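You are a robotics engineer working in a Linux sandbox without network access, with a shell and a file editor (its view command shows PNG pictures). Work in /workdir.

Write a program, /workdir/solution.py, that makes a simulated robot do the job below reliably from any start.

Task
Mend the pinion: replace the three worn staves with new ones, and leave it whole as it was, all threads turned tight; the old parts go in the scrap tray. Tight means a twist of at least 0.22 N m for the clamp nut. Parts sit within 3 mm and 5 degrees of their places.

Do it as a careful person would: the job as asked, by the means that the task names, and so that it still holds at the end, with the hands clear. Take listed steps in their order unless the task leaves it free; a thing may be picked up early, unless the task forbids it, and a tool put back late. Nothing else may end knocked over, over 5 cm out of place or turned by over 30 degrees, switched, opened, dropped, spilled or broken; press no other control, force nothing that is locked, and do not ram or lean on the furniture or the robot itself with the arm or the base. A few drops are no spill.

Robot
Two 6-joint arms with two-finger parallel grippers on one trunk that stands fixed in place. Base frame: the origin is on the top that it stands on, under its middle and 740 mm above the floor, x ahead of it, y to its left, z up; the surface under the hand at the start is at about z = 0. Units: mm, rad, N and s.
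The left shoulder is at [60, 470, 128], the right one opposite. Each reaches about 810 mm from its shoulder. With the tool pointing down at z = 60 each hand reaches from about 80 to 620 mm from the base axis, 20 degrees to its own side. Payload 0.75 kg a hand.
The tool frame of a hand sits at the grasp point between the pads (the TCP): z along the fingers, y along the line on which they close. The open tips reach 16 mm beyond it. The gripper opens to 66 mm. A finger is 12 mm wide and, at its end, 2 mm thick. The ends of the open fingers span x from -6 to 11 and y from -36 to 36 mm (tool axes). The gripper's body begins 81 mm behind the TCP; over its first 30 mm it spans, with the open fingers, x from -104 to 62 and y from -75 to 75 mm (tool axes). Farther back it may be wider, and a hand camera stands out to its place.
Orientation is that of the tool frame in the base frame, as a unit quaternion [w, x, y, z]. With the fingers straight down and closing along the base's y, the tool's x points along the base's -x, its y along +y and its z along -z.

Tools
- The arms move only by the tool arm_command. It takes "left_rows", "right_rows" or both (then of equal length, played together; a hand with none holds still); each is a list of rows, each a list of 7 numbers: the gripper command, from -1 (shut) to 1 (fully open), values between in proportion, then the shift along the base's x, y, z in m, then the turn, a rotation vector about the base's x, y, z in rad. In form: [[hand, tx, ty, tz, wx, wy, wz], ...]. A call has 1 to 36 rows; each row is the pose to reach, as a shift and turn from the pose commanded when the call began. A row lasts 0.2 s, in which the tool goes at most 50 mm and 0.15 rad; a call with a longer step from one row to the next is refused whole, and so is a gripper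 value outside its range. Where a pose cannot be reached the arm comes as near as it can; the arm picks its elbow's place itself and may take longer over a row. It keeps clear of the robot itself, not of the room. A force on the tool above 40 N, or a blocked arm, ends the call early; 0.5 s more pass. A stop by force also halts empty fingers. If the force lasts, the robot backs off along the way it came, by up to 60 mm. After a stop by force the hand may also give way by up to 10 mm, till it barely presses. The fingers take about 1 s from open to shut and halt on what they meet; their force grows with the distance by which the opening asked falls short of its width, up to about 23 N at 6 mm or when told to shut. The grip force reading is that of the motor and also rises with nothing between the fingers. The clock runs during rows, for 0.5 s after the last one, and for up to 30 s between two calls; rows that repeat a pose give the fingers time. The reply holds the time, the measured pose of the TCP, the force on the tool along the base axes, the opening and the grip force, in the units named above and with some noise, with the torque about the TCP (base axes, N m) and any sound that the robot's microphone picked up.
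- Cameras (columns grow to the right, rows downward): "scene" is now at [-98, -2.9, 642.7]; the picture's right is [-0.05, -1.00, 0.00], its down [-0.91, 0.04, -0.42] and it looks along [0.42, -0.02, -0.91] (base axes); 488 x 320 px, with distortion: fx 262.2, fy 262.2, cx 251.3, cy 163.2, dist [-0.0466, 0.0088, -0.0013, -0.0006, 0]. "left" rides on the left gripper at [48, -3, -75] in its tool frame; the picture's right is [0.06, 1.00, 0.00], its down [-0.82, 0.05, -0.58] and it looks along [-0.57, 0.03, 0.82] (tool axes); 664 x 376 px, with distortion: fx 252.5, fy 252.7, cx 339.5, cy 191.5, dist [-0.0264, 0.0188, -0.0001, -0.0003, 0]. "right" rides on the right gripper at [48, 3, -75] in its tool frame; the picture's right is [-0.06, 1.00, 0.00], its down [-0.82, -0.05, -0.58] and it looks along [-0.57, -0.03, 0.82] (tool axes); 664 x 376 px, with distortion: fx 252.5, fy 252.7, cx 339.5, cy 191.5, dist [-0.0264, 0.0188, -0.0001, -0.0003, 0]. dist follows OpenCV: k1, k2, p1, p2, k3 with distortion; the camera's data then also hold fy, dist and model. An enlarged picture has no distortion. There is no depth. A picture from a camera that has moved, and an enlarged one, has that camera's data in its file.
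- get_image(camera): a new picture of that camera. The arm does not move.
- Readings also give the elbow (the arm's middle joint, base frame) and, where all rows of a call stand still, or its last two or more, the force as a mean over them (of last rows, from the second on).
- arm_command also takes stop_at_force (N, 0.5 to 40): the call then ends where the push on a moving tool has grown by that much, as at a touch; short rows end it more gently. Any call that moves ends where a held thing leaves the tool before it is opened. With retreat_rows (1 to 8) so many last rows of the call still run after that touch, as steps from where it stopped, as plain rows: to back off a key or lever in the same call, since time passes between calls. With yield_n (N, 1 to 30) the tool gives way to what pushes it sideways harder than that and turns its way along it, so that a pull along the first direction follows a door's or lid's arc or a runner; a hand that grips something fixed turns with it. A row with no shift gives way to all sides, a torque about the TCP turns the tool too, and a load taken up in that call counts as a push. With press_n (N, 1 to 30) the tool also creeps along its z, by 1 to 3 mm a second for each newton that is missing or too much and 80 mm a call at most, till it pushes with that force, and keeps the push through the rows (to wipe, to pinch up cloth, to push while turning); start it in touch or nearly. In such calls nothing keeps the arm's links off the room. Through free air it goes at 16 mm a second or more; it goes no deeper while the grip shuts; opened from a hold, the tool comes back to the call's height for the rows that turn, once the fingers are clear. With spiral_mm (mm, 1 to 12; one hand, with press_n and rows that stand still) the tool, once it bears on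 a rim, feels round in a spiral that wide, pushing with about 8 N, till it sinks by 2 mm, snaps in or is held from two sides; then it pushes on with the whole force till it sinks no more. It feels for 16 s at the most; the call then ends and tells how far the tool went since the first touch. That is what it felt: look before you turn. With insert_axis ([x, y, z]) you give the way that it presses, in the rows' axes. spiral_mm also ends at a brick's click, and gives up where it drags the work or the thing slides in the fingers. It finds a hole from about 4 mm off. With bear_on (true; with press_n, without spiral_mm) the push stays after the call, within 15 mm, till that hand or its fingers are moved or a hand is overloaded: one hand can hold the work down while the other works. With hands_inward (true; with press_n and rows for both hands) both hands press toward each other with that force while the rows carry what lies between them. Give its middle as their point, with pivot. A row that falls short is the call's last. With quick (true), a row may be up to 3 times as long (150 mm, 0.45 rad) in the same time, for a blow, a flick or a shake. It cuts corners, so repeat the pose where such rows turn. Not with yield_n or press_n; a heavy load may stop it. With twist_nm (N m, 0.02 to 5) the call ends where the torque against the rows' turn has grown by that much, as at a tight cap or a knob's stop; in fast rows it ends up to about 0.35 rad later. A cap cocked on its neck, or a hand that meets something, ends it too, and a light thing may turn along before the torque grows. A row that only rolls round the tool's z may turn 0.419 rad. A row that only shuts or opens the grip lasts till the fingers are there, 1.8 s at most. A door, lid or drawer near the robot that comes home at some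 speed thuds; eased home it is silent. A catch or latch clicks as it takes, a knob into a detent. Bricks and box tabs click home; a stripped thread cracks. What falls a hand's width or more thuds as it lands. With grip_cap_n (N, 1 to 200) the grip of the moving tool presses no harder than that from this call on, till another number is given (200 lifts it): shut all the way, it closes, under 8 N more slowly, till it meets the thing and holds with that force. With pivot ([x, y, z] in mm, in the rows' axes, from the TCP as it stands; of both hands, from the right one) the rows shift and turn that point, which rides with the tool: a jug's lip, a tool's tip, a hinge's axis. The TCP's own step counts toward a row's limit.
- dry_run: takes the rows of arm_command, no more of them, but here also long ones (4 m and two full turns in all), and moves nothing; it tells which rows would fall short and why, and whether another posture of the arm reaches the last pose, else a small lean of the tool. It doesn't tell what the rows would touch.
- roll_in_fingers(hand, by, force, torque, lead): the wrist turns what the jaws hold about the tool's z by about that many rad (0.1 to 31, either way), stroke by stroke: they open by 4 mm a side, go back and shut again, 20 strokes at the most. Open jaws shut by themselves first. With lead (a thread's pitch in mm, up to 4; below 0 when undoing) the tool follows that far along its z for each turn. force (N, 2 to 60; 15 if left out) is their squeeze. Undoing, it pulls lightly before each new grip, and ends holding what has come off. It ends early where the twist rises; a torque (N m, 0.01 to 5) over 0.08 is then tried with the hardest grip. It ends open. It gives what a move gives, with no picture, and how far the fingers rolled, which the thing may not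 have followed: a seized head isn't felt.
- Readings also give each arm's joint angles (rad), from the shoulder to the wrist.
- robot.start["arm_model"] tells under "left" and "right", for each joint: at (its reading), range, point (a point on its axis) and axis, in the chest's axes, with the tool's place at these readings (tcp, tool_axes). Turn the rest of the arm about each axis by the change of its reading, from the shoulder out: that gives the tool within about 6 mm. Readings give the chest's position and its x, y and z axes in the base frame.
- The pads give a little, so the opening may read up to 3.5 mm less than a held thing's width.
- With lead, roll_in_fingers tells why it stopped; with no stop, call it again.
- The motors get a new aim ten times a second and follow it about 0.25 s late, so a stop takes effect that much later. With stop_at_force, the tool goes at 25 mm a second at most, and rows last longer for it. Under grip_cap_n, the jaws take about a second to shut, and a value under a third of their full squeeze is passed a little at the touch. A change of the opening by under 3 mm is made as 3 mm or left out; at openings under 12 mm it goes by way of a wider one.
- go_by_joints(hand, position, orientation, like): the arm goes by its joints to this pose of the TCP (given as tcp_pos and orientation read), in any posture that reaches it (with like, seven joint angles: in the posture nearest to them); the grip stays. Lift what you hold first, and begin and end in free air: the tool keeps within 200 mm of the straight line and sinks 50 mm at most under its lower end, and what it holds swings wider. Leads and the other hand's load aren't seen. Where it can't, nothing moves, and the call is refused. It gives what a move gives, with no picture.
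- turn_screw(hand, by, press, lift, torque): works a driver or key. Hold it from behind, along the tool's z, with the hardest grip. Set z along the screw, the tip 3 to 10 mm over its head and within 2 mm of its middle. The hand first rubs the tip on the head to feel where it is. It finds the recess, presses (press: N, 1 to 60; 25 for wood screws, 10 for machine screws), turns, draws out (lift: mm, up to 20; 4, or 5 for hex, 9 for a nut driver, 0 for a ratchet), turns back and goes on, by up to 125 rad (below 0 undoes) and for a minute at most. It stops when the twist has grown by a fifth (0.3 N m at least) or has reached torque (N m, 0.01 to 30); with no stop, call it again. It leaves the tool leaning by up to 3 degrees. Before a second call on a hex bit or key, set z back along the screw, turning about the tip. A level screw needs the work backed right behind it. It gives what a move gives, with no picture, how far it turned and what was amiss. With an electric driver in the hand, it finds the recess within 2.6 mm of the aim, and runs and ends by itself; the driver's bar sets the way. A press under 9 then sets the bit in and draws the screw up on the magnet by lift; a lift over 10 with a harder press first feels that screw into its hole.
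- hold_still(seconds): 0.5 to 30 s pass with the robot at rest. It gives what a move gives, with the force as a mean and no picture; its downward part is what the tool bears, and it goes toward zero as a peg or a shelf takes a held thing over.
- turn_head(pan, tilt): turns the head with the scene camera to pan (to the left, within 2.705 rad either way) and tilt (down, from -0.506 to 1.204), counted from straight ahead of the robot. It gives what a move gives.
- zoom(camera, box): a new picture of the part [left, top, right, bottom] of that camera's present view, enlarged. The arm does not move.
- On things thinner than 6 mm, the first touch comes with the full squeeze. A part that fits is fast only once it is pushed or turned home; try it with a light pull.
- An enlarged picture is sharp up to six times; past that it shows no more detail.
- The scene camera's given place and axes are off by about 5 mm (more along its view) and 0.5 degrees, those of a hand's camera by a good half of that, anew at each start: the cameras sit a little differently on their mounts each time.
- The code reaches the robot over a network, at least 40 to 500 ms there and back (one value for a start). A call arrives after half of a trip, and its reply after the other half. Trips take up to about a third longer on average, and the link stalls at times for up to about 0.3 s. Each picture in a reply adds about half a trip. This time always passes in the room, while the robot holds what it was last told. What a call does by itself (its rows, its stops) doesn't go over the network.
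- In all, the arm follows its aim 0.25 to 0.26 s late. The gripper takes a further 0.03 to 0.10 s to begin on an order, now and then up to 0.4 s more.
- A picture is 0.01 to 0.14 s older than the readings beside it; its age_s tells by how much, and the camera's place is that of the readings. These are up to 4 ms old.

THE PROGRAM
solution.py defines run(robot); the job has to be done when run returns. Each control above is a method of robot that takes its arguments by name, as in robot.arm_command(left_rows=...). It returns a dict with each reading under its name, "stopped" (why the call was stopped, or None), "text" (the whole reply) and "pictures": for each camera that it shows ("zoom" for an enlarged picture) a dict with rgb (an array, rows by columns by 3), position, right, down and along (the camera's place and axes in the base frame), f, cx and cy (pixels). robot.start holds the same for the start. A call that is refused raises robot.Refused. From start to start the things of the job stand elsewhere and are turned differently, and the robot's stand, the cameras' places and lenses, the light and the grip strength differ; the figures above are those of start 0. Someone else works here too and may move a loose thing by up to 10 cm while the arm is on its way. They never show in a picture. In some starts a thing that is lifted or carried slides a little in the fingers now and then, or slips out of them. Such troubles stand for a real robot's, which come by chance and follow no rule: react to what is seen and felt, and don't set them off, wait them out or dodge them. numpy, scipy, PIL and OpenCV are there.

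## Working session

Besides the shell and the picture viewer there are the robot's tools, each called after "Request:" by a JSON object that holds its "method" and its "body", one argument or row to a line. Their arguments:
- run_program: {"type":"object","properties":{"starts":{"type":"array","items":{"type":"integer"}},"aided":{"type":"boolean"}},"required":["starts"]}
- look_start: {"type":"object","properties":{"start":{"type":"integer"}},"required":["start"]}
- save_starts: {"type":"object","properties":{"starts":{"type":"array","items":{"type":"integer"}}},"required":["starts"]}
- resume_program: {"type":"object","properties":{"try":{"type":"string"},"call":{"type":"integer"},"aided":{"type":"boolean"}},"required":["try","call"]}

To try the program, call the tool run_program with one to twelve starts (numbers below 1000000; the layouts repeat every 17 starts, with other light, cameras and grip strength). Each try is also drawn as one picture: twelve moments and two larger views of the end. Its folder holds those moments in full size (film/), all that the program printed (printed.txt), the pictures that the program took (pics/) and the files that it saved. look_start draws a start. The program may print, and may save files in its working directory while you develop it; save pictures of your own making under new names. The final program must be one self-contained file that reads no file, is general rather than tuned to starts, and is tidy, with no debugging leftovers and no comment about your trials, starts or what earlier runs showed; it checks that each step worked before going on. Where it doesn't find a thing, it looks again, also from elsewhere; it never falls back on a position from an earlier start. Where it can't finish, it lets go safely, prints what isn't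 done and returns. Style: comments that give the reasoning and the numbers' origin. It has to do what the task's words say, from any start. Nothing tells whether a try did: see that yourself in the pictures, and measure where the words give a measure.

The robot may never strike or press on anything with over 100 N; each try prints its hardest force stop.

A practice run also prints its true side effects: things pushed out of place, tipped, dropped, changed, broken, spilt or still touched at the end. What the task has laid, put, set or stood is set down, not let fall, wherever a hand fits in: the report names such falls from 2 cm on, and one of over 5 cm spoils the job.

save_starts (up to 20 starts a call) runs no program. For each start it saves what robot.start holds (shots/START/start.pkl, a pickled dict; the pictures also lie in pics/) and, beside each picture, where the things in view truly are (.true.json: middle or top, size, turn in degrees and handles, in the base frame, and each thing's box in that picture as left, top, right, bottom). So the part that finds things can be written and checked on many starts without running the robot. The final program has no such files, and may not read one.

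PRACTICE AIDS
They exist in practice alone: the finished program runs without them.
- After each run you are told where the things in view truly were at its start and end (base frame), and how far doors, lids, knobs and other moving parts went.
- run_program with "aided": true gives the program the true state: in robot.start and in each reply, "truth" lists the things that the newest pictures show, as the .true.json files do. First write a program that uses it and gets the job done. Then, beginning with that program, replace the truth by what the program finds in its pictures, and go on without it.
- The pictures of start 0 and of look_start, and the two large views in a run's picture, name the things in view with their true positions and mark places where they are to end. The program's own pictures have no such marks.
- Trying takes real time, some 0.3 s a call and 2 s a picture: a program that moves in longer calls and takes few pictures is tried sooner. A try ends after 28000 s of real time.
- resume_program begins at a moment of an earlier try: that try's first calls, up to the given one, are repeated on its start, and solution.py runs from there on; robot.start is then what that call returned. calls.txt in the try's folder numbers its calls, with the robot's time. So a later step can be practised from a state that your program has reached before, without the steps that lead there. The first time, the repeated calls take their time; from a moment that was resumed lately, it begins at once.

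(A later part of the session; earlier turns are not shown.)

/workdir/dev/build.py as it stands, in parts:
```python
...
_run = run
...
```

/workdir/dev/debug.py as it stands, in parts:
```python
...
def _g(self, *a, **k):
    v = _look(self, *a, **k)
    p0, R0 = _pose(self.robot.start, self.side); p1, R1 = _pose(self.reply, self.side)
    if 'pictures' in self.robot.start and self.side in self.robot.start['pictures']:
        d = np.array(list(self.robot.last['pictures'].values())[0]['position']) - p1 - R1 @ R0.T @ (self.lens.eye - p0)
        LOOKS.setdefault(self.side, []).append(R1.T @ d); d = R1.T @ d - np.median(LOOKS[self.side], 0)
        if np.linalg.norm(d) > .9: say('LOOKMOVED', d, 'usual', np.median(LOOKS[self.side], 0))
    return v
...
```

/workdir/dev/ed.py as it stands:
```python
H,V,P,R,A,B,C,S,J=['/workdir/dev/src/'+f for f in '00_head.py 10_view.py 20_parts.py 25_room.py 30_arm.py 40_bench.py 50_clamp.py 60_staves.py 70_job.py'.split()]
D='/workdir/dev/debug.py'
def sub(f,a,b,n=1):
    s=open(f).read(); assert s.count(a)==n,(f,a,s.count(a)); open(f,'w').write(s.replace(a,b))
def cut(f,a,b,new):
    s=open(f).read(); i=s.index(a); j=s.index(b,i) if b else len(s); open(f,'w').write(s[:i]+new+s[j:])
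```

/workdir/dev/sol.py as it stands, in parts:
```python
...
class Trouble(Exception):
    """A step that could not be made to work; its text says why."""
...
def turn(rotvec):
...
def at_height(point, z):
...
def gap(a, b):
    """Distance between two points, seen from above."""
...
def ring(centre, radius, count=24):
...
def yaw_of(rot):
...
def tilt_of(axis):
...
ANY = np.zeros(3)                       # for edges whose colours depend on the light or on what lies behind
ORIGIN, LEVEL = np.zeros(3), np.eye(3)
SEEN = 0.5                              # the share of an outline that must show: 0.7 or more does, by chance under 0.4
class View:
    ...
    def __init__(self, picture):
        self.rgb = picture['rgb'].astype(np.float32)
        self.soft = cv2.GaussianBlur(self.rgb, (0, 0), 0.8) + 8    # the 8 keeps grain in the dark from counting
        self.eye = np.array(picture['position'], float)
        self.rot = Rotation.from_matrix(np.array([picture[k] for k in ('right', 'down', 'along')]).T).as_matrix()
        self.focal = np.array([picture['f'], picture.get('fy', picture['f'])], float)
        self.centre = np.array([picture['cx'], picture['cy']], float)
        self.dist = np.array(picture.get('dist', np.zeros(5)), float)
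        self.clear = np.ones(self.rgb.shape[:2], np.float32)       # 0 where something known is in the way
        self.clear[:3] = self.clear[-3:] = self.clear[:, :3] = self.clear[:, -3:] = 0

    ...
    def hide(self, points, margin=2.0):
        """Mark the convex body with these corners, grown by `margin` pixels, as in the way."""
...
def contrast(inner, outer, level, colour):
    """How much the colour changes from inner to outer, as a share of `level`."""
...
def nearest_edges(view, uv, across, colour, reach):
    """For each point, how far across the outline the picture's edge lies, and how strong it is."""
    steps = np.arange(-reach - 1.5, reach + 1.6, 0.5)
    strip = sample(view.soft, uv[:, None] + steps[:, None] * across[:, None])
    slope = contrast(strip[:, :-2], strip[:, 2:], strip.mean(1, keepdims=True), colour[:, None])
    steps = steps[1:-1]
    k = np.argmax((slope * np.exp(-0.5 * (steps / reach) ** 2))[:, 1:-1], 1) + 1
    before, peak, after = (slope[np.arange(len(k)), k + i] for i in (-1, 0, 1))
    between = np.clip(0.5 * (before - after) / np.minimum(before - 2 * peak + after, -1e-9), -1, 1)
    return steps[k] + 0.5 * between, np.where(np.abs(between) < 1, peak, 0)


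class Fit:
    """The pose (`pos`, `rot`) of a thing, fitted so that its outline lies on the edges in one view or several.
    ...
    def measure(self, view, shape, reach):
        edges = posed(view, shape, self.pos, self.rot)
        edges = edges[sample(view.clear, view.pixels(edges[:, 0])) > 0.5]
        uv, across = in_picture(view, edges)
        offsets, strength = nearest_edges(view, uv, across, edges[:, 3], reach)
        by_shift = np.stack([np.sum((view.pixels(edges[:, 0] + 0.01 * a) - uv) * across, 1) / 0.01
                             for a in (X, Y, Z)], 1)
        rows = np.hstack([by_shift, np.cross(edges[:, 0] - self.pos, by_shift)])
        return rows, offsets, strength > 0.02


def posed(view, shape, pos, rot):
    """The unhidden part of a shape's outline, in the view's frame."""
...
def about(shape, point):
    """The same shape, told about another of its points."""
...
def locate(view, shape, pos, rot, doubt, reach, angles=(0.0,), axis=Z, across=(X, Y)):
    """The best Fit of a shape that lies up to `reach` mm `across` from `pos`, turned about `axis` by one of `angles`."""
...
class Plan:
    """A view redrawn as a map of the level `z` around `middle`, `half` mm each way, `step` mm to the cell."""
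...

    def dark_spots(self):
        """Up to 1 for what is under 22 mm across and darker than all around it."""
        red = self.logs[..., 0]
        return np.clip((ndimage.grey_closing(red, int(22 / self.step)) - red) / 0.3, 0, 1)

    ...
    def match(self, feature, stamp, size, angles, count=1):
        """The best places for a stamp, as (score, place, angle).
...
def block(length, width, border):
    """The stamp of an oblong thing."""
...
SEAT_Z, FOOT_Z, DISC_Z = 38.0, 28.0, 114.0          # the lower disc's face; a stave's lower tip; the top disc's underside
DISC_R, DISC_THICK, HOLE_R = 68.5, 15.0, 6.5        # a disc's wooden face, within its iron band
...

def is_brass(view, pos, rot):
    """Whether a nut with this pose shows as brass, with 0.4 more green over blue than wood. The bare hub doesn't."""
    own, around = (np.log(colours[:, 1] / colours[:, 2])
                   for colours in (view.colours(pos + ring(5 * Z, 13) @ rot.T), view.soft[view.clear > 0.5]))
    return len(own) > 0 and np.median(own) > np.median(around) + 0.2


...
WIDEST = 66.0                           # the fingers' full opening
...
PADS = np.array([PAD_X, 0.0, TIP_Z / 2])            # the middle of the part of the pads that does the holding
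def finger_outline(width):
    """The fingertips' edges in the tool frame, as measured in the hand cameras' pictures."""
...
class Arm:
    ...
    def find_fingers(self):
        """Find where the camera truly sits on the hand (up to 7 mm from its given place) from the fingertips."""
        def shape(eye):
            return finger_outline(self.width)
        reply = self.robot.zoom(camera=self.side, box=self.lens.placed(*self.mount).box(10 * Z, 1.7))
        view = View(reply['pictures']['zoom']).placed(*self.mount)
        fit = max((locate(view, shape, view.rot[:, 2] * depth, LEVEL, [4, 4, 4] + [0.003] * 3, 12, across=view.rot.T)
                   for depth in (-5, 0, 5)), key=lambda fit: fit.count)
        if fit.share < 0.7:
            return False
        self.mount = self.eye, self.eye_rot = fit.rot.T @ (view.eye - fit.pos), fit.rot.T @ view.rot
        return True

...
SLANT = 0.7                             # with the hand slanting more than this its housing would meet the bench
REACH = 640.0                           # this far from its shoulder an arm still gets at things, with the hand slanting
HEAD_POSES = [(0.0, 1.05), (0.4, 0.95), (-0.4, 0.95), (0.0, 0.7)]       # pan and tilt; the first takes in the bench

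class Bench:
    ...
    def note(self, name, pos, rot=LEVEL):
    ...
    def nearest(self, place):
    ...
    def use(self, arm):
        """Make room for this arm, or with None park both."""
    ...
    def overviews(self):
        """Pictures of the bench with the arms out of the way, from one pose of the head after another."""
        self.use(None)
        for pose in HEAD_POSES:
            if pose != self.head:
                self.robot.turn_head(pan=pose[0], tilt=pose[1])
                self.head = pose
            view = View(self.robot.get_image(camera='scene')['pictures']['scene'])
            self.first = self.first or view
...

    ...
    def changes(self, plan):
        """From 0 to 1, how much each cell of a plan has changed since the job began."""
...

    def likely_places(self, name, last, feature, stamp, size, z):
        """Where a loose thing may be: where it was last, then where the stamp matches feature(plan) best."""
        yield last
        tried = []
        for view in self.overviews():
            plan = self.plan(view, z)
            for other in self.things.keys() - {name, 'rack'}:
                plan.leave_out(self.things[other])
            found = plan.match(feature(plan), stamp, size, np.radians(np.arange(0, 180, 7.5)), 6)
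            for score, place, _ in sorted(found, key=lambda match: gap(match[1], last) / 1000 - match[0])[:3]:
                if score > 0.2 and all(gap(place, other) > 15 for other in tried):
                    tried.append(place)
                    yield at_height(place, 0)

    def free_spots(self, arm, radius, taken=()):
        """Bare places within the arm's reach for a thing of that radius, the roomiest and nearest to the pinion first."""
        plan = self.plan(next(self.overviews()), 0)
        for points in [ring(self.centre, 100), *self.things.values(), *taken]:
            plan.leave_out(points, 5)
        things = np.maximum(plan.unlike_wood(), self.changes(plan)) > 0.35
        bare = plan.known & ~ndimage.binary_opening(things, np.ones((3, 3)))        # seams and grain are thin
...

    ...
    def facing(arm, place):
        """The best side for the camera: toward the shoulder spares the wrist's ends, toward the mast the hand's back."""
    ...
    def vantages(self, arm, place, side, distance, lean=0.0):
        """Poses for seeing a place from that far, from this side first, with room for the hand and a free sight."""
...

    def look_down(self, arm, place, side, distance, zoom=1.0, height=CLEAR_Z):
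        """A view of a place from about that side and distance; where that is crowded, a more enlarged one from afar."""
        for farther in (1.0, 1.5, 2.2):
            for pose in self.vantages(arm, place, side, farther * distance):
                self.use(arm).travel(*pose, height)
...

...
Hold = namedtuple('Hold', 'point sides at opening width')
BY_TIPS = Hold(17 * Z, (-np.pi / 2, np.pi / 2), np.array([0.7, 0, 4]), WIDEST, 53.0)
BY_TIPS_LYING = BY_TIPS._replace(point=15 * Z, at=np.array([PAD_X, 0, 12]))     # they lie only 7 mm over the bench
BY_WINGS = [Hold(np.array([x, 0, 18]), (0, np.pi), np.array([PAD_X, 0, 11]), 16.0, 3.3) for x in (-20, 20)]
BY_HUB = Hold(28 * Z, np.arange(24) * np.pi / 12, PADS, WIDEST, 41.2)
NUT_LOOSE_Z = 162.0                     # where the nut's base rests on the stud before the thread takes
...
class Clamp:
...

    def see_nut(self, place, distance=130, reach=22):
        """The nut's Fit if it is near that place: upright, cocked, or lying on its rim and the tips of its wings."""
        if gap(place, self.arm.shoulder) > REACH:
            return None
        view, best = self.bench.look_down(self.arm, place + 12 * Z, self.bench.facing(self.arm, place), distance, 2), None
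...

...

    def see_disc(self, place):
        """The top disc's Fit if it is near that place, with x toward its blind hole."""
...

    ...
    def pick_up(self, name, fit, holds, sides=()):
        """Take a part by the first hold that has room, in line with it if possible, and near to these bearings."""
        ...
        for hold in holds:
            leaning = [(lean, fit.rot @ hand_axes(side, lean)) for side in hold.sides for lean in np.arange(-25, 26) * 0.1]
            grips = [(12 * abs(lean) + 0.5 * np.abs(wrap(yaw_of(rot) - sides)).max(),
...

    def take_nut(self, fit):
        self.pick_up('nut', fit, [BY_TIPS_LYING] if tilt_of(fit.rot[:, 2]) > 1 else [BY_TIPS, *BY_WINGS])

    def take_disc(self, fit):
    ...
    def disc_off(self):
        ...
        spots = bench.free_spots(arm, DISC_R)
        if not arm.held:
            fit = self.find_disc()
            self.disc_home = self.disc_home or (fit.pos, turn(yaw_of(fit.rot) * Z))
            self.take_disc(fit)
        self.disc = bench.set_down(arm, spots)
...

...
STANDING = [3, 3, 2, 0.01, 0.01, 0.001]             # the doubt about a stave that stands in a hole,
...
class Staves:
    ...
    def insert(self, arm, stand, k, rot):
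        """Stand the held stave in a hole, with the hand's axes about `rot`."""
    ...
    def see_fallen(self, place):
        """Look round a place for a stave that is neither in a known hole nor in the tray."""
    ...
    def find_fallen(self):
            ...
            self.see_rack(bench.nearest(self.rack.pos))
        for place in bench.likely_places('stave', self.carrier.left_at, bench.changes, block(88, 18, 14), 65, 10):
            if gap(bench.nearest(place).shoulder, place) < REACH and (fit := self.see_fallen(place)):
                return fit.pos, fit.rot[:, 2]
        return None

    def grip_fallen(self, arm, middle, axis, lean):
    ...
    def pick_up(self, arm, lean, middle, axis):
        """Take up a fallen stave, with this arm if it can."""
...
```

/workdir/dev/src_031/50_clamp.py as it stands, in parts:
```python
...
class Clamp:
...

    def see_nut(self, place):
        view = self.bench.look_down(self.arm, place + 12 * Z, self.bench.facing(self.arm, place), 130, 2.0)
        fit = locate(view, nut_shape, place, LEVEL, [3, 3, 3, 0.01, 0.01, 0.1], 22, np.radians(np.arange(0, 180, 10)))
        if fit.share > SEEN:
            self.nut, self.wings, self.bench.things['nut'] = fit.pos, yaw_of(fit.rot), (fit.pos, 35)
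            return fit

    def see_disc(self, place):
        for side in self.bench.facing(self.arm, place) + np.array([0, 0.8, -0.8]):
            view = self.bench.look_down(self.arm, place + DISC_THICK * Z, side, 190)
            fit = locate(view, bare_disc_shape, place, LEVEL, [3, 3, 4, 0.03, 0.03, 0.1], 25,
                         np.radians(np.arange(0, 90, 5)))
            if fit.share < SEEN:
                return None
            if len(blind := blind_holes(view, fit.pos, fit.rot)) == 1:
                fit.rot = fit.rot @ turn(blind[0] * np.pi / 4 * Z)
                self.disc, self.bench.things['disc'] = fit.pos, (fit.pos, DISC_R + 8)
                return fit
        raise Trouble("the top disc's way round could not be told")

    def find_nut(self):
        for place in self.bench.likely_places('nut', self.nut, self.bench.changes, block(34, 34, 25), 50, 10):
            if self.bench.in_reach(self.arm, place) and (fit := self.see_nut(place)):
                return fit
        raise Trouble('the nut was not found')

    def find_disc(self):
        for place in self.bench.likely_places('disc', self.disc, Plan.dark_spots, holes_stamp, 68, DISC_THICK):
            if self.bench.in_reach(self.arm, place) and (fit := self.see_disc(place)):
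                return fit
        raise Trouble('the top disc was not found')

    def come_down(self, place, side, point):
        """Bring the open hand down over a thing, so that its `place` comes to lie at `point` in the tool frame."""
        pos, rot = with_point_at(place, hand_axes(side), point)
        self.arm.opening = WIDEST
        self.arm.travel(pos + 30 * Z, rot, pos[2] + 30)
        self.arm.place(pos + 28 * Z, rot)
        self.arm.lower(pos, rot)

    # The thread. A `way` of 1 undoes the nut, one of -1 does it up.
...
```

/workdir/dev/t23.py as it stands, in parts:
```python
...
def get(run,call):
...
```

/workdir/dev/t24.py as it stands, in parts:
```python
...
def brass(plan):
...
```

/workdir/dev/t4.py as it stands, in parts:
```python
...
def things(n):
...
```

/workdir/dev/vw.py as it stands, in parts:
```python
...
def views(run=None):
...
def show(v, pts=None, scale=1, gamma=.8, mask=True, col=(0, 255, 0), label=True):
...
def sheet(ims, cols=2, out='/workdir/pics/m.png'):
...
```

View /workdir/pics/m.png

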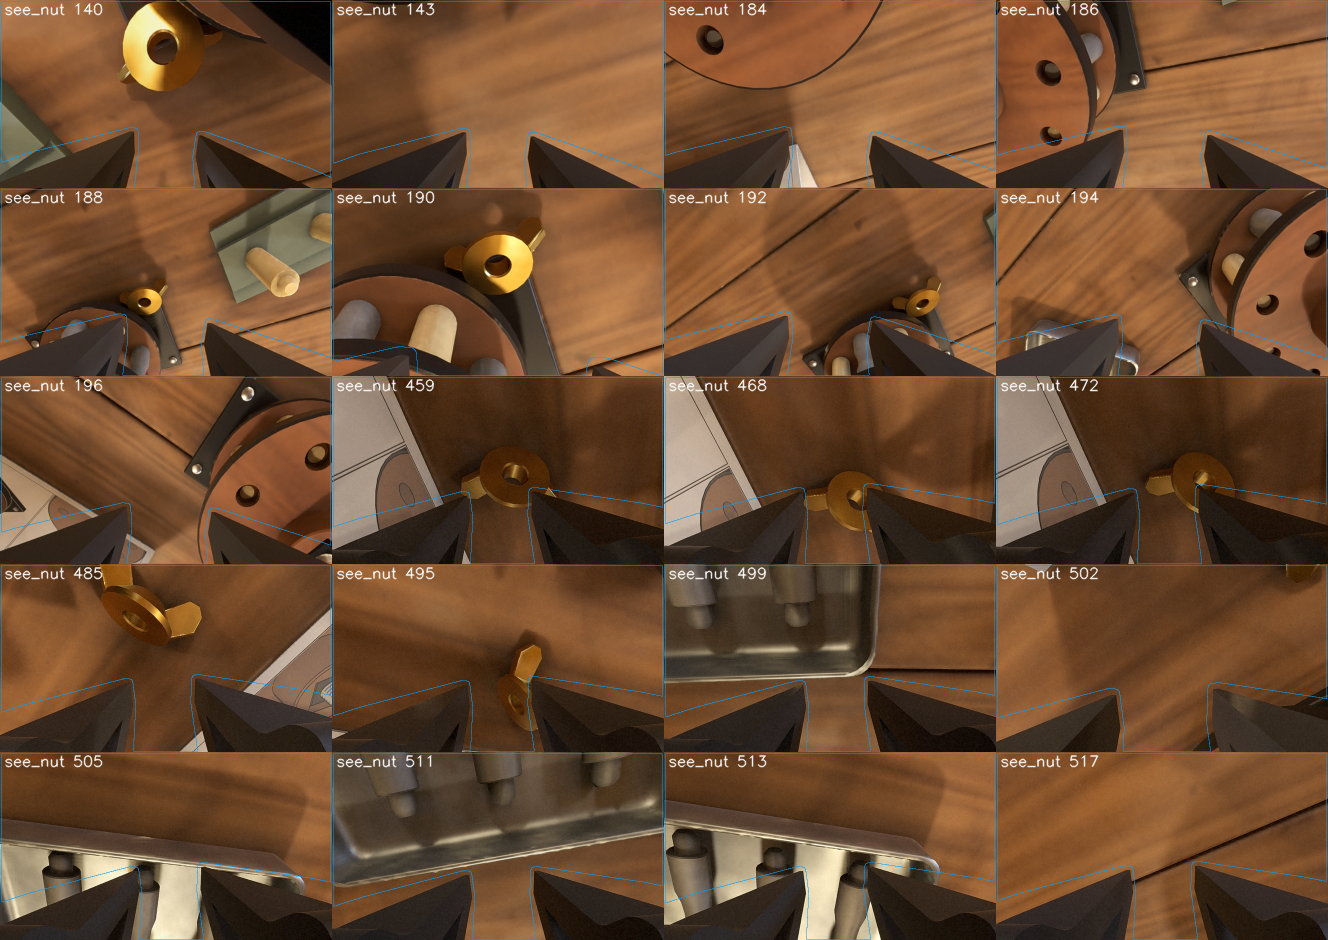

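```bash
cd /workdir; awk '/^\[523 /{f=1} f' runs/037_start9/say.txt | grep -v 'LEAFLET\|use pos\|LOOKM\|look_down' | cut -c1-170 | head -22; cat dev/t21.py | head -30; cat > dev/t25.py <<'E'
import sys; sys.path.insert(0,'/workdir/dev')
from vw import *
for run in sorted(glob.glob('/workdir/runs/037*')):
    out=[]
    for tag in ('see_nut','take','see_held','calibrate'):
        V=[v for v in views(run) if v.tag==tag][:3] if tag=='see_nut' else [v for v in VV if v.tag==tag][:3]
        if tag=='see_nut': VV=views(run)
        g=np.mean([np.median(np.abs(np.diff(v.soft,axis=1))[v.clear[:,1:]>.5],0) for v in V],0); l=np.mean([np.median(v.soft[v.clear>.5],0) for v in V],0)
        out.append(f'{tag} {g.round(2)} {np.sqrt(np.mean((g/l)**2)):.4f}')
    print(run[-8:],*out)
E
python3 dev/t25.py
```

```text
[523 1298s] FIT see_nut<find_nut [432.56 -74.66   6.21] moved [-3.07 -8.97 -0.55] [ 1.31  1.38 18.7 ] share 0.56 n 190
[523 1298s] FIT see_nut<find_nut [434.42 -69.95   4.75] moved [-1.21 -4.26 -2.02] [ 0.85 -0.53 28.99] share 0.55 n 186
[523 1298s] FIT see_nut<find_nut [434.74 -65.86   6.65] moved [-0.9  -0.18 -0.12] [   2.32   -1.79 -145.78] share 0.64 n 198
[523 1298s] GRIP pick_up<take_nut right [435.38 -67.21  16.83] side 124.27 lean -2.21 room 5.26
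[524 1306s]   r.travel (1) come_down pos [435.8 -66.3  47. ] lag [1.  1.3 0.2] w 66.00 tz -0.08 
[525 1308s]   r.place (1) come_down pos [435.3 -68.3  45.9] lag [0. 0. 0.] w 66.00 tz 0.03 
[526 1311s]   r.lower (1) come_down pos [435.5 -65.8  16.4] lag [ 0.1  1.4 -0.4] w 66.00 tz 0.04 
[527 1313s]   r.fingers 0 (1) seize pos [435.  -65.2  16.8] lag [-0.3  2.   0. ] w 53.20 tz -0.04 
[528 1316s]   r.lift 20 (1) pick_up pos [433.9 -66.6  34.1] lag [-1.5  0.6 -2.8] w 53.20 tz -0.03 
[531 1324s] SPOTS 100 [array([  76., -180.,    0.])]
[532 1324s] SPOTS 48 [array([ 388., -144.,    0.])]
[532 1324s] GRIP set_down<nut_off right [ 394.26 -406.18   29.03] side 162.41 lean -40.11 room 13.61
[533 1330s]   r.travel (1) set_down pos [ 397.  -405.7   58.1] lag [ 2.8  0.5 -0.9] w 53.20 tz 0.01 
[534 1332s]   r.place (1) set_down pos [ 396.2 -406.1   57.4] lag [0. 0. 0.] w 53.20 tz -0.07 
[535 1334s]   r.lower (1) set_down pos [ 395.4 -406.    45.1] lag [1.1 0.2 1.1] w 53.20 tz 0.10 
[546 1352s]   r.touch 35 (11) set_down pos [ 394.8 -405.8   25.7] lag [0.5 0.4 1.7] w 53.20 tz -0.03 True
[547 1354s]   r.fingers 66.00 (1) set_down pos [ 394.5 -405.8   26. ] lag [ 0.8 -0.2  1.3] w 66.00 tz 0.01 
[548 1356s]   r.lift 40 (1) set_down pos [ 393.1 -405.7   64.1] lag [-0.7  0.  -0.6] w 66.00 tz -0.01 
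[548 1356s] !! Mishap the nut had to be set down for a better grip nut_on<attempt
[550 1359s]   r.fingers 66.00 (1) come_clear pos [ 393.2 -405.7   64.3] lag [-0.6  0.  -0.4] w 66.00 tz -0.03 
[551 1361s]   r.glide (1) come_clear pos [ 393.7 -405.3   94.9] lag [-0.   0.3  0.2] w 66.00 tz -0.04 
[553 1367s] FIT see_nut<find_nut [ 380.   -412.33    9.66] moved [-20.59  -4.73  -2.34] [ -0.    -1.42 109.19] share 0.53 n 167
"""see_held on all stored stave views"""
import sys; sys.path.insert(0,'/workdir/dev')
from vw import *
import sol
from multiprocessing import Pool
class Ar: pass
def one(run):
    out=[]; seen=set()
    steps=[(int(l[1:].split()[0]), l.split('==')[1].split()[0]) for l in open(run+'/say.txt') if '] == ' in l]
    import re
    H={int(l[1:].split()[0]):np.array([float(x) for x in re.findall(r'-?\d+\.\d*',l.split('HELD')[1])[:3]]) for l in open(run+'/say.txt') if '] HELD' in l}
    for v in views(run):
        if v.tag!='see_held' or v.d['call'] in seen: continue
        step=[s for c,s in steps if c<v.d['call']][-1]
        if step not in('scrap','renew'): continue
        key=[c for c,s in steps if c<v.d['call']][-1]
        if key in seen: continue
        seen.add(key)
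        p0,r0=v.d['prior']; a=Ar(); a.eye,a.eye_rot=v.eye,v.rot
        a.rot=np.array([X,Y,-(p0-PADS)/6 if np.linalg.norm(p0-PADS)>1 else r0[:,2]]); a.held=(PADS-79*r0[:,2],r0)
        fits=[]; L=sol.locate
        def loc(*k,**kw): f=L(*k,**kw); fits.append(f); return f
        sol.locate=loc
        try: Arm.see_held(a,v,stave_shape)
        except Trouble: pass
        sol.locate=L
        f=max(fits,key=lambda f:f.share)
        out.append((run[-11:],v.d['call'],np.degrees(lean_on(r0[:,2])),f.pos-PADS,np.degrees(rotvec(f.rot@r0.T)),f.share,f.count,len(fits),a.held[0]-H.get(v.d['call'],np.nan*X)))
    return out
if __name__=='__main__':
7_start0 see_nut [0.9  0.74 0.62] 0.0097 take [0.75 0.61 0.5 ] 0.0093 see_held [1.66 1.28 0.9 ] 0.0144 calibrate [1.32 1.02 0.71] 0.0112
7_start1 see_nut [0.67 0.5  0.4 ] 0.0079 take [0.7  0.55 0.44] 0.0090 see_held [1.27 0.97 0.71] 0.0133 calibrate [1.74 1.4  1.1 ] 0.0152
_start10 see_nut [1.04 0.88 0.8 ] 0.0135 take [0.69 0.53 0.39] 0.0081 see_held [1.51 1.2  0.81] 0.0131 calibrate [1.17 0.94 0.65] 0.0103
_start12 see_nut [0.67 0.51 0.4 ] 0.0069 take nan nan see_held nan nan calibrate [1.45 1.19 0.85] 0.0107
_start14 see_nut [0.99 0.86 0.77] 0.0114 take [0.75 0.52 0.36] 0.0071 see_held [1.41 1.08 0.77] 0.0116 calibrate [1.42 1.08 0.71] 0.0098
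_start16 see_nut [0.97 0.87 0.8 ] 0.0119 take [1.1  0.96 0.86] 0.0148 see_held [1.53 1.33 1.12] 0.0136 calibrate [1.58 1.29 1.03] 0.0140
7_start2 see_nut [0.92 0.77 0.67] 0.0116 take [1.1  0.95 0.85] 0.0154 see_held [1.79 1.49 1.2 ] 0.0187 calibrate [1.46 1.22 1.02] 0.0146
_start27 see_nut [0.73 0.53 0.37] 0.0061 take [0.7  0.52 0.36] 0.0069 see_held [1.59 1.25 0.83] 0.0138 calibrate [1.24 0.98 0.65] 0.0102
_start33 see_nut [0.55 0.4  0.31] 0.0062 take [0.68 0.5  0.38] 0.0092 see_held [0.98 0.75 0.57] 0.0112 calibrate [1.64 1.3  1.02] 0.0152
7_start4 see_nut [0.87 0.73 0.61] 0.0084 take [1.03 0.89 0.74] 0.0101 see_held [1.55 1.34 1.1 ] 0.0143 calibrate [1.49 1.27 1.  ] 0.0121
7_start8 see_nut [0.64 0.45 0.33] 0.0061 take [0.7  0.54 0.39] 0.0071 see_held [1.46 1.16 0.82] 0.0115 calibrate [1.38 1.1  0.73] 0.0095
7_start9 see_nut [0.89 0.75 0.68] 0.0127 take [0.92 0.78 0.68] 0.0151 see_held [1.36 1.14 0.95] 0.0158 calibrate [1.47 1.1  0.74] 0.0121
numpy/_core/fromnumeric.py:3860: RuntimeWarning: Mean of empty slice.
  return _methods._mean(a, axis=axis, dtype=dtype,
numpy/_core/_methods.py:144: RuntimeWarning: invalid value encountered in scalar divide
  ret = ret.dtype.type(ret / rcount)
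```

```bash
cd /workdir; cp -r dev/src dev/src_037; python3 - <<'E'
import sys; sys.path.insert(0,'dev')
from ed import *
sub(V,'''        self.eye = np.array(picture['position'], float)
''','''        self.grain = np.median(np.abs(np.diff(self.soft, axis=1)), (0, 1))      # from one pixel to the next
        self.eye = np.array(picture['position'], float)
''')
sub(V,'''    """For each point, how far across the outline the picture's edge lies, and how strong it is."""''','''    """For each point, how far across the outline the picture's edge lies, and whether it stands out from the grain."""''')
sub(V,'''    slope = contrast(strip[:, :-2], strip[:, 2:], strip.mean(1, keepdims=True), colour[:, None])
''','''    level = strip.mean(1)
    slope = contrast(strip[:, :-2], strip[:, 2:], level[:, None], colour[:, None])
''')
sub(V,'''    return steps[k] + 0.5 * between, np.where(np.abs(between) < 1, peak, 0)
''','''    least = np.maximum(0.02, KG * contrast(view.grain, 0, level, ANY))
    return steps[k] + 0.5 * between, (np.abs(between) < 1) & (peak > least)
KG = 2.0
''')
sub(V,'''        offsets, strength = nearest_edges''','''        offsets, found = nearest_edges''')
sub(V,'''return rows, offsets, strength > 0.02''','''return rows, offsets, found''')
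sub(V,'''    def dark_spots(self):''','''    def brass(self):
        """Up to 1 for what has more green over blue than all around it, as brass has by 0.4."""
        yellow = cv2.GaussianBlur(self.logs[..., 1] - self.logs[..., 2], (0, 0), 3 / self.step)
        return np.clip((yellow - ndimage.median_filter(yellow, int(75 / self.step))) / 0.35, 0, 1)

    def pale_strips(self):
        """Up to 1 for what is under 40 mm across and less red than all around it, as a stave is by 0.13 or more."""
        pale = cv2.GaussianBlur(self.logs[..., 1] - self.logs[..., 0], (0, 0), 2 / self.step)
        return np.clip((pale - ndimage.grey_opening(pale, int(40 / self.step)) - 0.04) / 0.12, 0, 1)

    def dark_spots(self):''')
sub(B,'''        self.use(None)
        for pose in HEAD_POSES:
''','''        for pose in HEAD_POSES:
            self.use(None)
''')
cut(B,"    def likely_places(self","    def free_spots(",'''    def likely_places(self, name, last, feature, stamp, size, z):
        """Where a loose thing may be: where it was last, then where the stamp matches feature(plan) best."""
        yield last
        tried = []
        for view in self.overviews():
            for other in self.things.keys() - {name}:
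                view.hide(self.things[other], 1)
            plan = Plan(view, (300, 0), (380, 480), z, 3.0)
            found = plan.match(np.minimum(feature(plan), self.changes(plan) + 0.3), stamp, size,
                               np.radians(np.arange(0, 180, 7.5)), 6)
            for score, place, _ in sorted(found, key=lambda match: gap(match[1], last) / 1000 - match[0])[:2]:
                if score > 0.2 and all(gap(place, other) > 20 for other in tried):
                    tried.append(place)
                    yield at_height(place, 0)

    def nooks(self):
        """Places from which to search what the overviews can't tell: close round the pinion, the rack and the tray."""
        return [*ring(self.centre, 115, 5), *(at_height(self.things[name].mean(0), 0) for name in ('rack', 'tray'))]

''')
sub(B,'''    def look_down(self''','''    def in_sight(self, arm, place):
        return any(self.vantages(arm, place, self.facing(arm, place), 285))

    def look_down(self''')
sub(B,'''REACH = 640.0                           # this far from its shoulder an arm still gets at things, with the hand slanting
''','')
cut(C,"    def see_nut(self","    def see_disc(",'''    def see_nut(self, place):
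        """The nut's Fit if it is near that place: upright, cocked, on its rim and the tips of its wings, or on those."""
        arm, middle, best = self.arm, place + 12 * Z, None
        if not self.bench.in_sight(arm, middle):
            return None
        view = self.bench.look_down(arm, middle, self.bench.facing(arm, place), 130, 2)
        for tilt, doubt in ((0.0, 0.01), (0.0, 0.15), (2.13, 0.1), (np.pi, 0.1)):
            fit = locate(view, about(nut_shape, 12 * Z), middle, turn(tilt * X), [3, 3, 3, doubt, doubt, 0.1], 22,
                         np.radians(np.arange(0, 360 if tilt else 180, 10)))
            under, fit.pos = fit.pos - 12 * Z, fit.pos - 12 * fit.rot[:, 2]
            if fit.share > SEEN and is_brass(view, fit.pos, fit.rot) and (not best or fit.count > best.count):
                best, self.nut, self.wings = fit, under, yaw_of(fit.rot)
                self.bench.note('nut', self.nut)
                if fit.share > 0.65 and doubt < 0.1:
                    break
        return best

    def spot_nut(self, place):
        """The same for a nut up to 120 mm from the place, which is first sought by its colour from farther off."""
        arm, bench = self.arm, self.bench
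        if bench.in_sight(arm, place + 12 * Z):
            view = bench.look_down(arm, place + 12 * Z, bench.facing(arm, place), 285)
            if 'leaflet' in bench.things:       # it has a picture of the nut
                view.hide(bench.things['leaflet'])
            plan = Plan(view, place, (120, 120), place[2] + 12, 3.0)
            score, spot, _ = plan.match(plan.brass(), nut_stamp, 50, [0])[0]
            return self.see_nut(spot - 12 * Z) if score > 0.3 else None

    def find_nut(self):
        bench = self.bench
        if fit := self.see_nut(self.nut):
            return fit
        for places in (bench.likely_places('nut', self.nut, Plan.brass, nut_stamp, 50, 10),
                       [bench.centre + (DISC_Z + DISC_THICK) * Z, *bench.nooks()]):
            for place in places:
                if fit := self.spot_nut(place):
                    return fit
        raise Trouble('the nut was not found')

''')
sub(C,'''        if gap(place, self.arm.shoulder) > REACH:
''','''        if not self.bench.in_sight(self.arm, place + DISC_THICK * Z):
''')
sub(P,'''def is_brass(''','''def nut_stamp(x, y):
    return (np.hypot(x, y) < 15) * 1.0 - (np.abs(np.hypot(x, y) - 40) < 10)


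def is_brass(''')
sub(C,'''BY_HUB =''','''BY_RIM = Hold(1.5 * Z, np.array([-0.6, 0, 0.6, 2.54, np.pi, 3.74]), PADS, WIDEST, 36.5)
BY_HUB =''')
sub(C,'''np.arange(-25, 26) * 0.1]''','''np.arange(-31, 32) * 0.1]''')
sub(C,'''        self.pick_up('nut', fit, [BY_TIPS_LYING] if tilt_of(fit.rot[:, 2]) > 1 else [BY_TIPS, *BY_WINGS])
''','''        tilt = tilt_of(fit.rot[:, 2])
        self.pick_up('nut', fit, [BY_TIPS, *BY_WINGS] if tilt < 1 else [BY_TIPS_LYING] + [BY_RIM] * int(tilt > 2.7))
''')
sub(S,'''        for place in bench.likely_places('stave', self.carrier.left_at, bench.changes, block(88, 18, 14), 65, 10):
            if gap(bench.nearest(place).shoulder, place) < REACH and (fit := self.see_fallen(place)):
                return fit.pos, fit.rot[:, 2]
        return None
''','''        for places in (bench.likely_places('stave', self.carrier.left_at, Plan.pale_strips, block(80, 16, 16), 65, 10),
                       bench.nooks()):
            for place in places:
                if fit := self.see_fallen(place):
                    return fit.pos, fit.rot[:, 2]
        return None
''')
sub(D,"if np.linalg.norm(d) > .9: say","if np.linalg.norm(d) > 2.2: say")
E
python3 dev/build.py dev/y10.py; cat > dev/t26.py <<'E'
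import sys; sys.path.insert(0,'/workdir/dev')
from t23 import *
import sol
class Rb: pass
for run,call,name,true in cases:
    b,v=get(run,call)
    b.overviews=lambda: iter([v])
    a=(Plan.brass,nut_stamp,50,10) if name=='nut' else (Plan.pale_strips,block(80,16,16),65,10)
    M=Plan.match
    def m(*a,**k):
        r=M(*a,**k); print(run,true,[(round(float(s),2),p[:2].round().tolist()) for s,p,_ in r[:4]]); return r
    Plan.match=m
    list(b.likely_places(name,np.zeros(3),*a)); Plan.match=M
# shares against the grain factor
def refit(v,shape,doubt):
    return Fit([v],shape,*v.d['fit'],doubt,1.5).share
sets={}
for run in ('037_start9','037_start2','037_start16','037_start10','037_start12'):
    VV=views('/workdir/runs/'+run)
    for v in VV:
        if v.tag=='take': sets.setdefault('take',[]).append((v,stave_shape,STANDING))
        if v.tag=='stands_at': sets.setdefault('stands',[]).append((v,stave_shape,STANDING))
        if v.tag=='see_disc': sets.setdefault('disc',[]).append((v,bare_disc_shape,STANDING))
        if v.tag=='see_nut':
            p,r=v.d['fit']; ok=is_brass(v,p-12*r[:,2],r)
            if not ok or abs(r[2,2]-1)<.01: sets.setdefault('nut' if ok else 'nonut',[]).append((v,about(nut_shape,12*Z),STANDING))
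for k in (0,1.5,2,2.5,3):
    sol.KG=k
    print(k,*[f'{t} {np.percentile([refit(*x) for x in s],[0,10,50,90,100]).round(2)}' for t,s in sets.items()])
E
python3 dev/t26.py
```

```text
037_start33 (409, -338) [(0.3, [403.0, -339.0]), (0.09, [97.0, 357.0]), (0.09, [-47.0, -33.0]), (0.08, [-32.0, -402.0])]
037_start10 (388, 28) [(0.54, [385.0, 33.0]), (0.09, [169.0, -42.0]), (0.07, [175.0, 114.0]), (0.06, [70.0, 471.0])]
037_start4 (287, 217) [(0.56, [280.0, 210.0]), (0.11, [223.0, -45.0]), (0.07, [61.0, 462.0]), (0.07, [-59.0, 414.0])]
037_start12 (242, 112) [(0.66, [241.0, 120.0]), (0.1, [103.0, 453.0]), (0.09, [-50.0, 447.0]), (0.08, [-47.0, -36.0])]
037_start9 (370, -404) [(0.63, [379.0, -408.0]), (0.11, [-44.0, -39.0]), (0.1, [-20.0, -477.0]), (0.08, [439.0, -249.0])]
0 nut [0.3  0.47 0.72 0.75 0.76] disc [0.23 0.9  0.92 0.93 0.94] take [0.67 0.77 0.81 0.88 0.89] stands [0.19 0.77 0.83 0.86 0.9 ] nonut [0.07 0.2  0.44 0.52 0.63]
1.5 nut [0.27 0.37 0.72 0.75 0.76] disc [0.21 0.9  0.92 0.93 0.94] take [0.67 0.77 0.81 0.88 0.89] stands [0.19 0.77 0.83 0.86 0.9 ] nonut [0.07 0.2  0.36 0.43 0.5 ]
2 nut [0.25 0.28 0.71 0.75 0.76] disc [0.19 0.9  0.92 0.93 0.94] take [0.67 0.77 0.81 0.88 0.89] stands [0.19 0.77 0.83 0.86 0.9 ] nonut [0.07 0.18 0.28 0.35 0.47]
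2.5 nut [0.13 0.21 0.7  0.75 0.76] disc [0.16 0.9  0.92 0.93 0.94] take [0.67 0.76 0.81 0.88 0.89] stands [0.19 0.77 0.83 0.86 0.9 ] nonut [0.07 0.12 0.21 0.3  0.45]
3 nut [0.1  0.16 0.69 0.73 0.76] disc [0.15 0.9  0.92 0.93 0.94] take [0.67 0.76 0.81 0.87 0.89] stands [0.17 0.77 0.83 0.86 0.9 ] nonut [0.04 0.07 0.17 0.29 0.44]
```

```bash
cd /workdir; cat > dev/t27.py <<'E'
import sys; sys.path.insert(0,'/workdir/dev')
from vw import *
import sol
sets={}
for run in ('037_start9','037_start2','037_start16','037_start10','037_start14','037_start4'):
    for v in views('/workdir/runs/'+run):
        if v.tag=='see_tray': sets.setdefault('tray',[]).append((v,tray_shape,v.d['fit']))
        if v.tag in('calibrate','find_pinion'): sets.setdefault(v.tag,[]).append((v,disc_shape,v.d['fit']))
        if v.tag=='overview' and v.d['call']<20: sets.setdefault('leaflet',[]).append((v,leaflet_shape,(lambda f:(f.pos,f.rot))(locate(v, leaflet_shape, 550 * X, LEVEL, [15, 15, 3, 0.01, 0.01, 0.1], 400, np.arange(-6, 7) * 0.09))))
        if v.tag=='find_fingers' : sets.setdefault('fingers',[]).append((v,lambda e: finger_outline(66),v.d['fit']))
for k in (0,2.5):
    sol.KG=k
    print(k,*[f'{t} {np.percentile([Fit([v],sh,*p,STANDING,1.5).share for v,sh,p in s],[0,10,50,100]).round(2)}' for t,s in sets.items()])
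E
python3 dev/t27.py; python3 - <<'E'
import sys; sys.path.insert(0,'/workdir/dev')
from ed import *
sub(V,"KG * contrast","2.5 * contrast"); sub(V,"KG = 2.0\n","")
sub(B,"if score > 0.2 and all(","if score > 0.16 and all(")
E
python3 dev/build.py dev/y10.py; cat > dev/t28.py <<'E'
import sys; sys.path.insert(0,'/workdir/dev')
from vw import *
ims=[]
for run,calls in (('037_start12',(140,164,190)),('037_start9',(459,468,472,485,523))):
    for v in views('/workdir/runs/'+run):
        if v.tag=='see_nut' and v.d['call'] in calls:
            pl=Plan(v,v.d['prior'][0],(60,60),12,3.); s,p,_=pl.match(pl.brass(),nut_stamp,50,[0])[0]
            F=[locate(v, about(nut_shape, 12 * Z), p, turn(tilt * X), [3, 3, 3, doubt, doubt, 0.1], 22,np.radians(np.arange(0, 360 if tilt else 180, 10))) for tilt, doubt in ((0.0, 0.01), (0.0, 0.15), (2.13, 0.1), (np.pi, 0.1))]
            f=max(F,key=lambda f:f.count)
            print(v.d['call'],round(s,2),[(round(f.share,2),f.count) for f in F],f.pos,np.degrees(tilt_of(f.rot[:,2])))
            ims.append(show(v,posed(v,about(nut_shape,12*Z),f.pos,f.rot),.5))
sheet(ims,4)
E
python3 dev/t28.py
```

```text
0 fingers [0.7  0.73 0.83 0.95] leaflet [0.84 0.86 0.95 1.  ] find_pinion [0.85 0.87 0.9  0.91] calibrate [0.72 0.76 0.85 0.95] tray [0.97 0.98 1.   1.  ]
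2.5 fingers [0.6  0.66 0.81 0.95] leaflet [0.83 0.85 0.95 1.  ] find_pinion [0.85 0.87 0.9  0.91] calibrate [0.7  0.76 0.85 0.95] tray [0.97 0.98 1.   1.  ]
140 0.64 [(0.26, 64), (0.25, 68), (0.4, 100), (0.57, 123)] [242.35 115.59  10.74] 173.99448530962212
164 0.74 [(0.27, 83), (0.25, 77), (0.33, 83), (0.34, 89)] [236.25 115.75  15.73] 176.91918564946272
190 0.72 [(0.28, 92), (0.27, 93), (0.4, 109), (0.33, 83)] [250.96 113.61  14.73] 121.47360987446422
459 0.63 [(0.14, 45), (0.14, 46), (0.18, 56), (0.23, 52)] [455.4  -96.46  13.65] 122.5615715343788
468 0.66 [(0.19, 59), (0.18, 60), (0.3, 77), (0.27, 52)] [441.29 -78.99   6.78] 124.80237930722656
472 0.67 [(0.18, 57), (0.15, 48), (0.24, 73), (0.24, 52)] [437.87 -93.07  14.69] 123.11714015175995
485 0.58 [(0.25, 79), (0.21, 68), (0.69, 188), (0.34, 75)] [413.45 -77.17   8.76] 122.84177689181593
523 0.55 [(0.27, 93), (0.3, 101), (0.58, 179), (0.36, 79)] [434.75 -65.83   6.78] 123.82632009221464
```

View /workdir/pics/m.png

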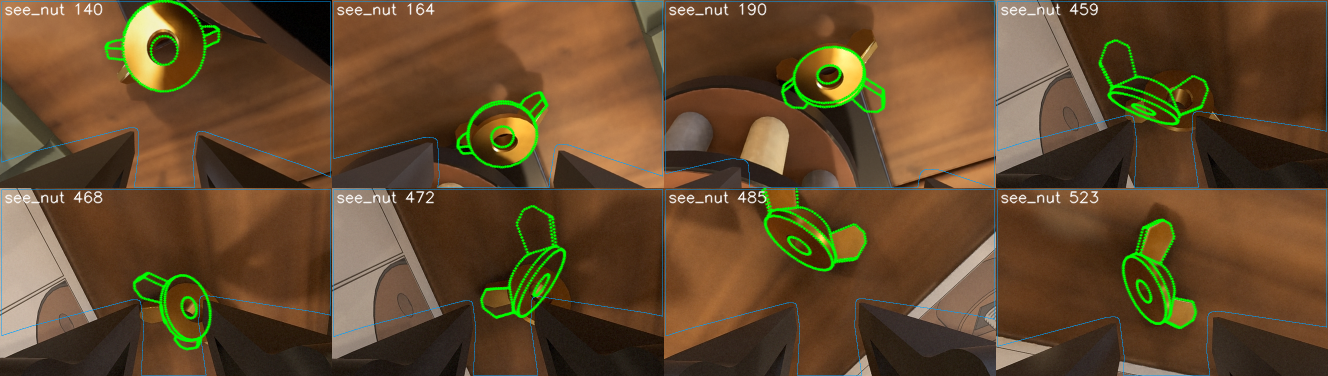

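```bash
cd /workdir; sed -i 's/(2.13, 0.1), (np.pi, 0.1))\]/(2.13, 0.1), (2.55, 0.25), (2.95, 0.25))]/; s/(140,164,190)),(.037_start9.,(459,468,472,485,523))/(140,164,190)),("037_start9",(459,))/' dev/t28.py; python3 dev/t28.py
```

```text
140 0.64 [(0.26, 64), (0.25, 68), (0.4, 100), (0.73, 163), (0.58, 128)] [238.11 115.07  12.53] 156.73128409150053
164 0.74 [(0.27, 83), (0.25, 77), (0.33, 83), (0.46, 141), (0.41, 109)] [238.17 115.26  12.02] 152.43056568038932
190 0.72 [(0.28, 92), (0.27, 93), (0.4, 109), (0.44, 133), (0.48, 126)] [237.44 115.39  11.07] 150.1604694645145
459 0.63 [(0.14, 45), (0.14, 46), (0.18, 56), (0.25, 69), (0.33, 77)] [442.64 -91.83   9.26] 167.5575137259445
```

View /workdir/pics/m.png

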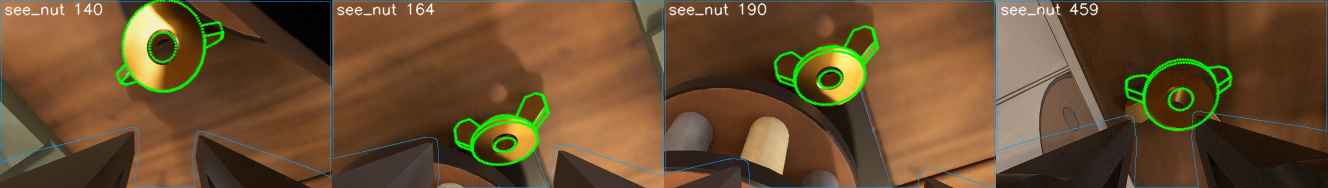

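```bash
cd /workdir; python3 - <<'E'
import sys; sys.path.insert(0,'dev')
from ed import *
sub(C,'''    def see_nut(self, place):
        """The nut's Fit if it is near that place: upright, cocked, on its rim and the tips of its wings, or on those."""''','''    def see_nut(self, place, skew=0.0):
        """The nut's Fit if it is near that place: upright, cocked, lying on its rim and wing tips, or upside down."""''')
sub(C,'''        view = self.bench.look_down(arm, middle, self.bench.facing(arm, place), 130, 2)
        for tilt, doubt in ((0.0, 0.01), (0.0, 0.15), (2.13, 0.1), (np.pi, 0.1)):''','''        view = self.bench.look_down(arm, middle, self.bench.facing(arm, place) + skew, 130, 2)
        for tilt, doubt in ((0.0, 0.01), (0.0, 0.15), (2.13, 0.1), (2.55, 0.25), (3.0, 0.25)):''')
sub(C,"if fit.share > SEEN and is_brass","if fit.share > SEEN - 0.06 and is_brass")
sub(C,'''            return self.see_nut(spot - 12 * Z) if score > 0.3 else None
''','''            if score > 0.3:
                return self.see_nut(spot - 12 * Z) or self.see_nut(spot - 12 * Z, 1.3)
        return None
''')
sub(C,"int(tilt > 2.7)","int(tilt > 2.5)")
sub(B,'''        for farther in (1.0, 1.5, 2.2):
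''','''        if not arm.held:
            arm.opening = WIDEST        # so the fingers hide least
        for farther in (1.0, 1.5, 2.2):
''')
sub(A,"if fit.share < 0.7:","if fit.share < 0.62:")
E
python3 dev/build.py dev/y10.py; sed -n '/^\[25[89] /,/^\[285 /p' runs/037_start8/say.txt | grep -v 'LOOKM\|LEAFL' | cut -c1-160 | sed -n '3,22p'; echo; sed -n '/^\[39[6-9] /,/^\[410 /p;/^\[421 /,/^\[436 /p' runs/037_start16/say.txt | grep -v 'LOOKM\|LEAFL\|travel' | cut -c1-160
```

```text
[260 731s]   l.fingers 0 (1) seize pos [134.3 230.   90.6] lag [-0.2 -0.5 -2.1] w 18.40 tz 0.02 
[261 734s]   l.lift 25.00 (1) draw pos [134.3 230.1 116.7] lag [-0.2 -0.4 -0.9] w 18.40 tz -0.06 
[261 734s] GRIP best_grip<grip_in_cage left [242.5   87.55 115.18] side 90.02 lean 3.16 room 2.60
[262 741s]   l.travel (1) insert pos [244.8  88.6 146.9] lag [ 2.3  1.2 -1.2] w 18.40 tz -0.07 
[263 741s] FIT see_held<_g [ 3.19 -0.02  7.58] moved [-0.74 -0.02 -8.41] [-0.68 -0.09  0.04] share 0.92 n 68
[263 741s] HELD [ 7.5   0.89 84.39] [ 0.68 -3.07  0.  ]
[263 741s] FIT see<insert [243.29  40.21   0.15] moved [ 0.77 -0.39  0.15] [-0.37  0.16  0.13] share 0.95 n 164
[266 749s]   l.place (3) insert pos [243.4  87.4 128.6] lag [ 0.  -0.  -0.4] w 18.40 tz 0.03 
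[267 752s]   l.glide (1) insert pos [244.9  83.1 122.8] lag [ 1.6 -4.3  7.3] w 18.40 tz -0.02 
[268 756s]   l.jiggle (1) insert pos [245.   82.8 122.6] lag [ 1.6 -4.6  7.1] w 18.40 tz 0.04 
[268 756s] !! Mishap the stave does not go into its hole in the opened pinion insert<renew
[270 761s]   l.glide (1) come_clear pos [244.2  85.9 145.6] lag [ 0.9 -1.6  0.1] w 18.40 tz -0.01 
[270 761s] GRIP best_grip<grip_in_cage left [242.5   87.51 115.16] side 90.02 lean 2.86 room 2.56
[270 761s] GRIP best_grip<grip_in_cage left [242.5   87.54 115.18] side 90.02 lean 3.07 room 2.59
[271 765s]   l.travel (1) insert pos [241.5  84.3 147.9] lag [-1.1 -3.3  0.2] w 18.40 tz 0.01 
[272 765s] FIT see_held<_g [3.35 0.03 7.44] moved [-0.57  0.03 -8.55] [ 0.89  2.76 -0.06] share 0.88 n 66
[272 765s] HELD [11.01 -0.27 83.55] [-0.21 -5.82  0.  ]
[272 765s] FIT see<insert [243.18  40.64   0.45] moved [0.66 0.04 0.45] [-0.21  0.17  0.09] share 0.91 n 181
[278 780s]   l.place (6) insert pos [243.4  89.2 130.6] lag [0.1 0.4 0.4] w 18.40 tz -0.03 
[279 782s]   l.glide (1) insert pos [244.3  87.6 115.2] lag [ 1.2 -0.6 -0.3] w 18.40 tz 0.02 

[396 1000s]   l.lift 25.00 (1) pick_up pos [199.6 175.2 118. ] lag [ 0.4  1.6 -0.7] w 18.60 tz -0.09 
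[396 1000s] GRIP best_grip<grip_in_cage left [326.56 -92.61 112.61] side -45.41 lean -26.44 room 0.09
[398 1006s] FIT see_held<_g [3.33 1.23 9.52] moved [ 3.11  1.23 -5.77] [0.64 0.43 0.24] share 0.81 n 44
[398 1006s] HELD [-30.3    0.28  82.33] [ 0.11 23.72  0.  ]
[398 1006s] FIT see<insert [295.65 -62.59  -0.11] moved [-0.5  -0.82 -0.11] [ 0.07 -0.03  0.  ] share 0.93 n 25
[401 1013s]   l.place (3) insert pos [326.7 -93.9 132.6] lag [-0.1  0.2  0.1] w 18.60 tz 0.09 
[402 1016s]   l.glide (1) insert pos [326.4 -93.7 122.2] lag [-0.6  0.7  3.8] w 18.60 tz 0.08 
[403 1020s]   l.jiggle (1) insert pos [326.3 -94.4 122.9] lag [-0.7 -0.   4.5] w 18.60 tz 0.08 
[404 1022s]   l.glide (1) insert pos [326.5 -93.6 116.6] lag [-0.6  0.7  5.2] w 18.60 tz 0.01 
[405 1023s]   l.ease (1) insert pos [326.3 -93.7 121.1] lag [-0.7  0.6  5.5] w 18.60 tz 0.01 
[406 1023s] FIT see_held<_g [3.75 0.22 7.88] moved [ 3.49  0.22 -7.44] [-0.41  0.41 -0.19] share 0.83 n 44
[406 1023s] HELD [-29.51   1.14  82.44] [ 0.58 23.31  0.  ]
[406 1023s] !! Mishap the stave has missed its hole in the opened pinion insert<renew
[408 1028s]   l.glide (1) come_clear pos [326.  -93.8 145.6] lag [-1.   0.5 -0.1] w 18.60 tz -0.03 
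[408 1028s] GRIP best_grip<grip_in_cage left [326.61 -92.66 112.68] side -45.41 lean -25.78 room 0.13
[408 1028s] GRIP best_grip<grip_in_cage left [326.62 -92.67 112.7 ] side -45.41 lean -25.60 room 0.14
[410 1032s] FIT see_held<_g [ 3.57 -0.11  7.8 ] moved [ 3.23 -0.11 -7.55] [ 0.44 -0.21  0.19] share 0.96 n 51
[422 1061s] FIT see_disc<find_disc [  51.61 -177.98   -0.76] moved [-1.04 -0.31 -0.76] [ 0.15 -0.05 20.85] share 0.93 n 267
[424 1067s] FIT see_disc<find_disc [  51.72 -178.12   -0.78] moved [-0.94 -0.45 -0.78] [ 0.1   0.15 20.92] share 0.91 n 262
[424 1067s] GRIP pick_up<take_disc right [  54.03 -175.45   35.22] side -129.08 lean -0.04 room 29.47
[426 1075s]   r.place (1) come_down pos [  54.7 -175.4   63.9] lag [0. 0. 0.] w 65.90 tz 0.08 
[427 1078s]   r.lower (1) come_down pos [  52.9 -175.7   35.3] lag [-1.1 -0.2  0.1] w 65.90 tz -0.02 
[428 1081s]   r.fingers 0 (1) seize pos [  52.8 -175.6   35.4] lag [-1.3 -0.2  0.2] w 0.00 tz 0.01 
[428 1081s] !! Mishap the fingers shut to 0 mm, not to 41 seize<seize
[430 1085s]   r.fingers 26.00 (1) come_clear pos [  52.9 -175.4   35.6] lag [-1.1  0.1  0.3] w 25.90 tz -0.02 
[431 1087s]   r.glide (1) come_clear pos [  52.9 -176.1   65.7] lag [-1.1 -0.6  0.5] w 25.90 tz 0.06 
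[433 1091s] FIT see_disc<find_disc [  27.56 -165.23   -0.42] moved [-24.15  12.89   0.36] [-0.   -1.8  21.14] share 0.23 n 62
```

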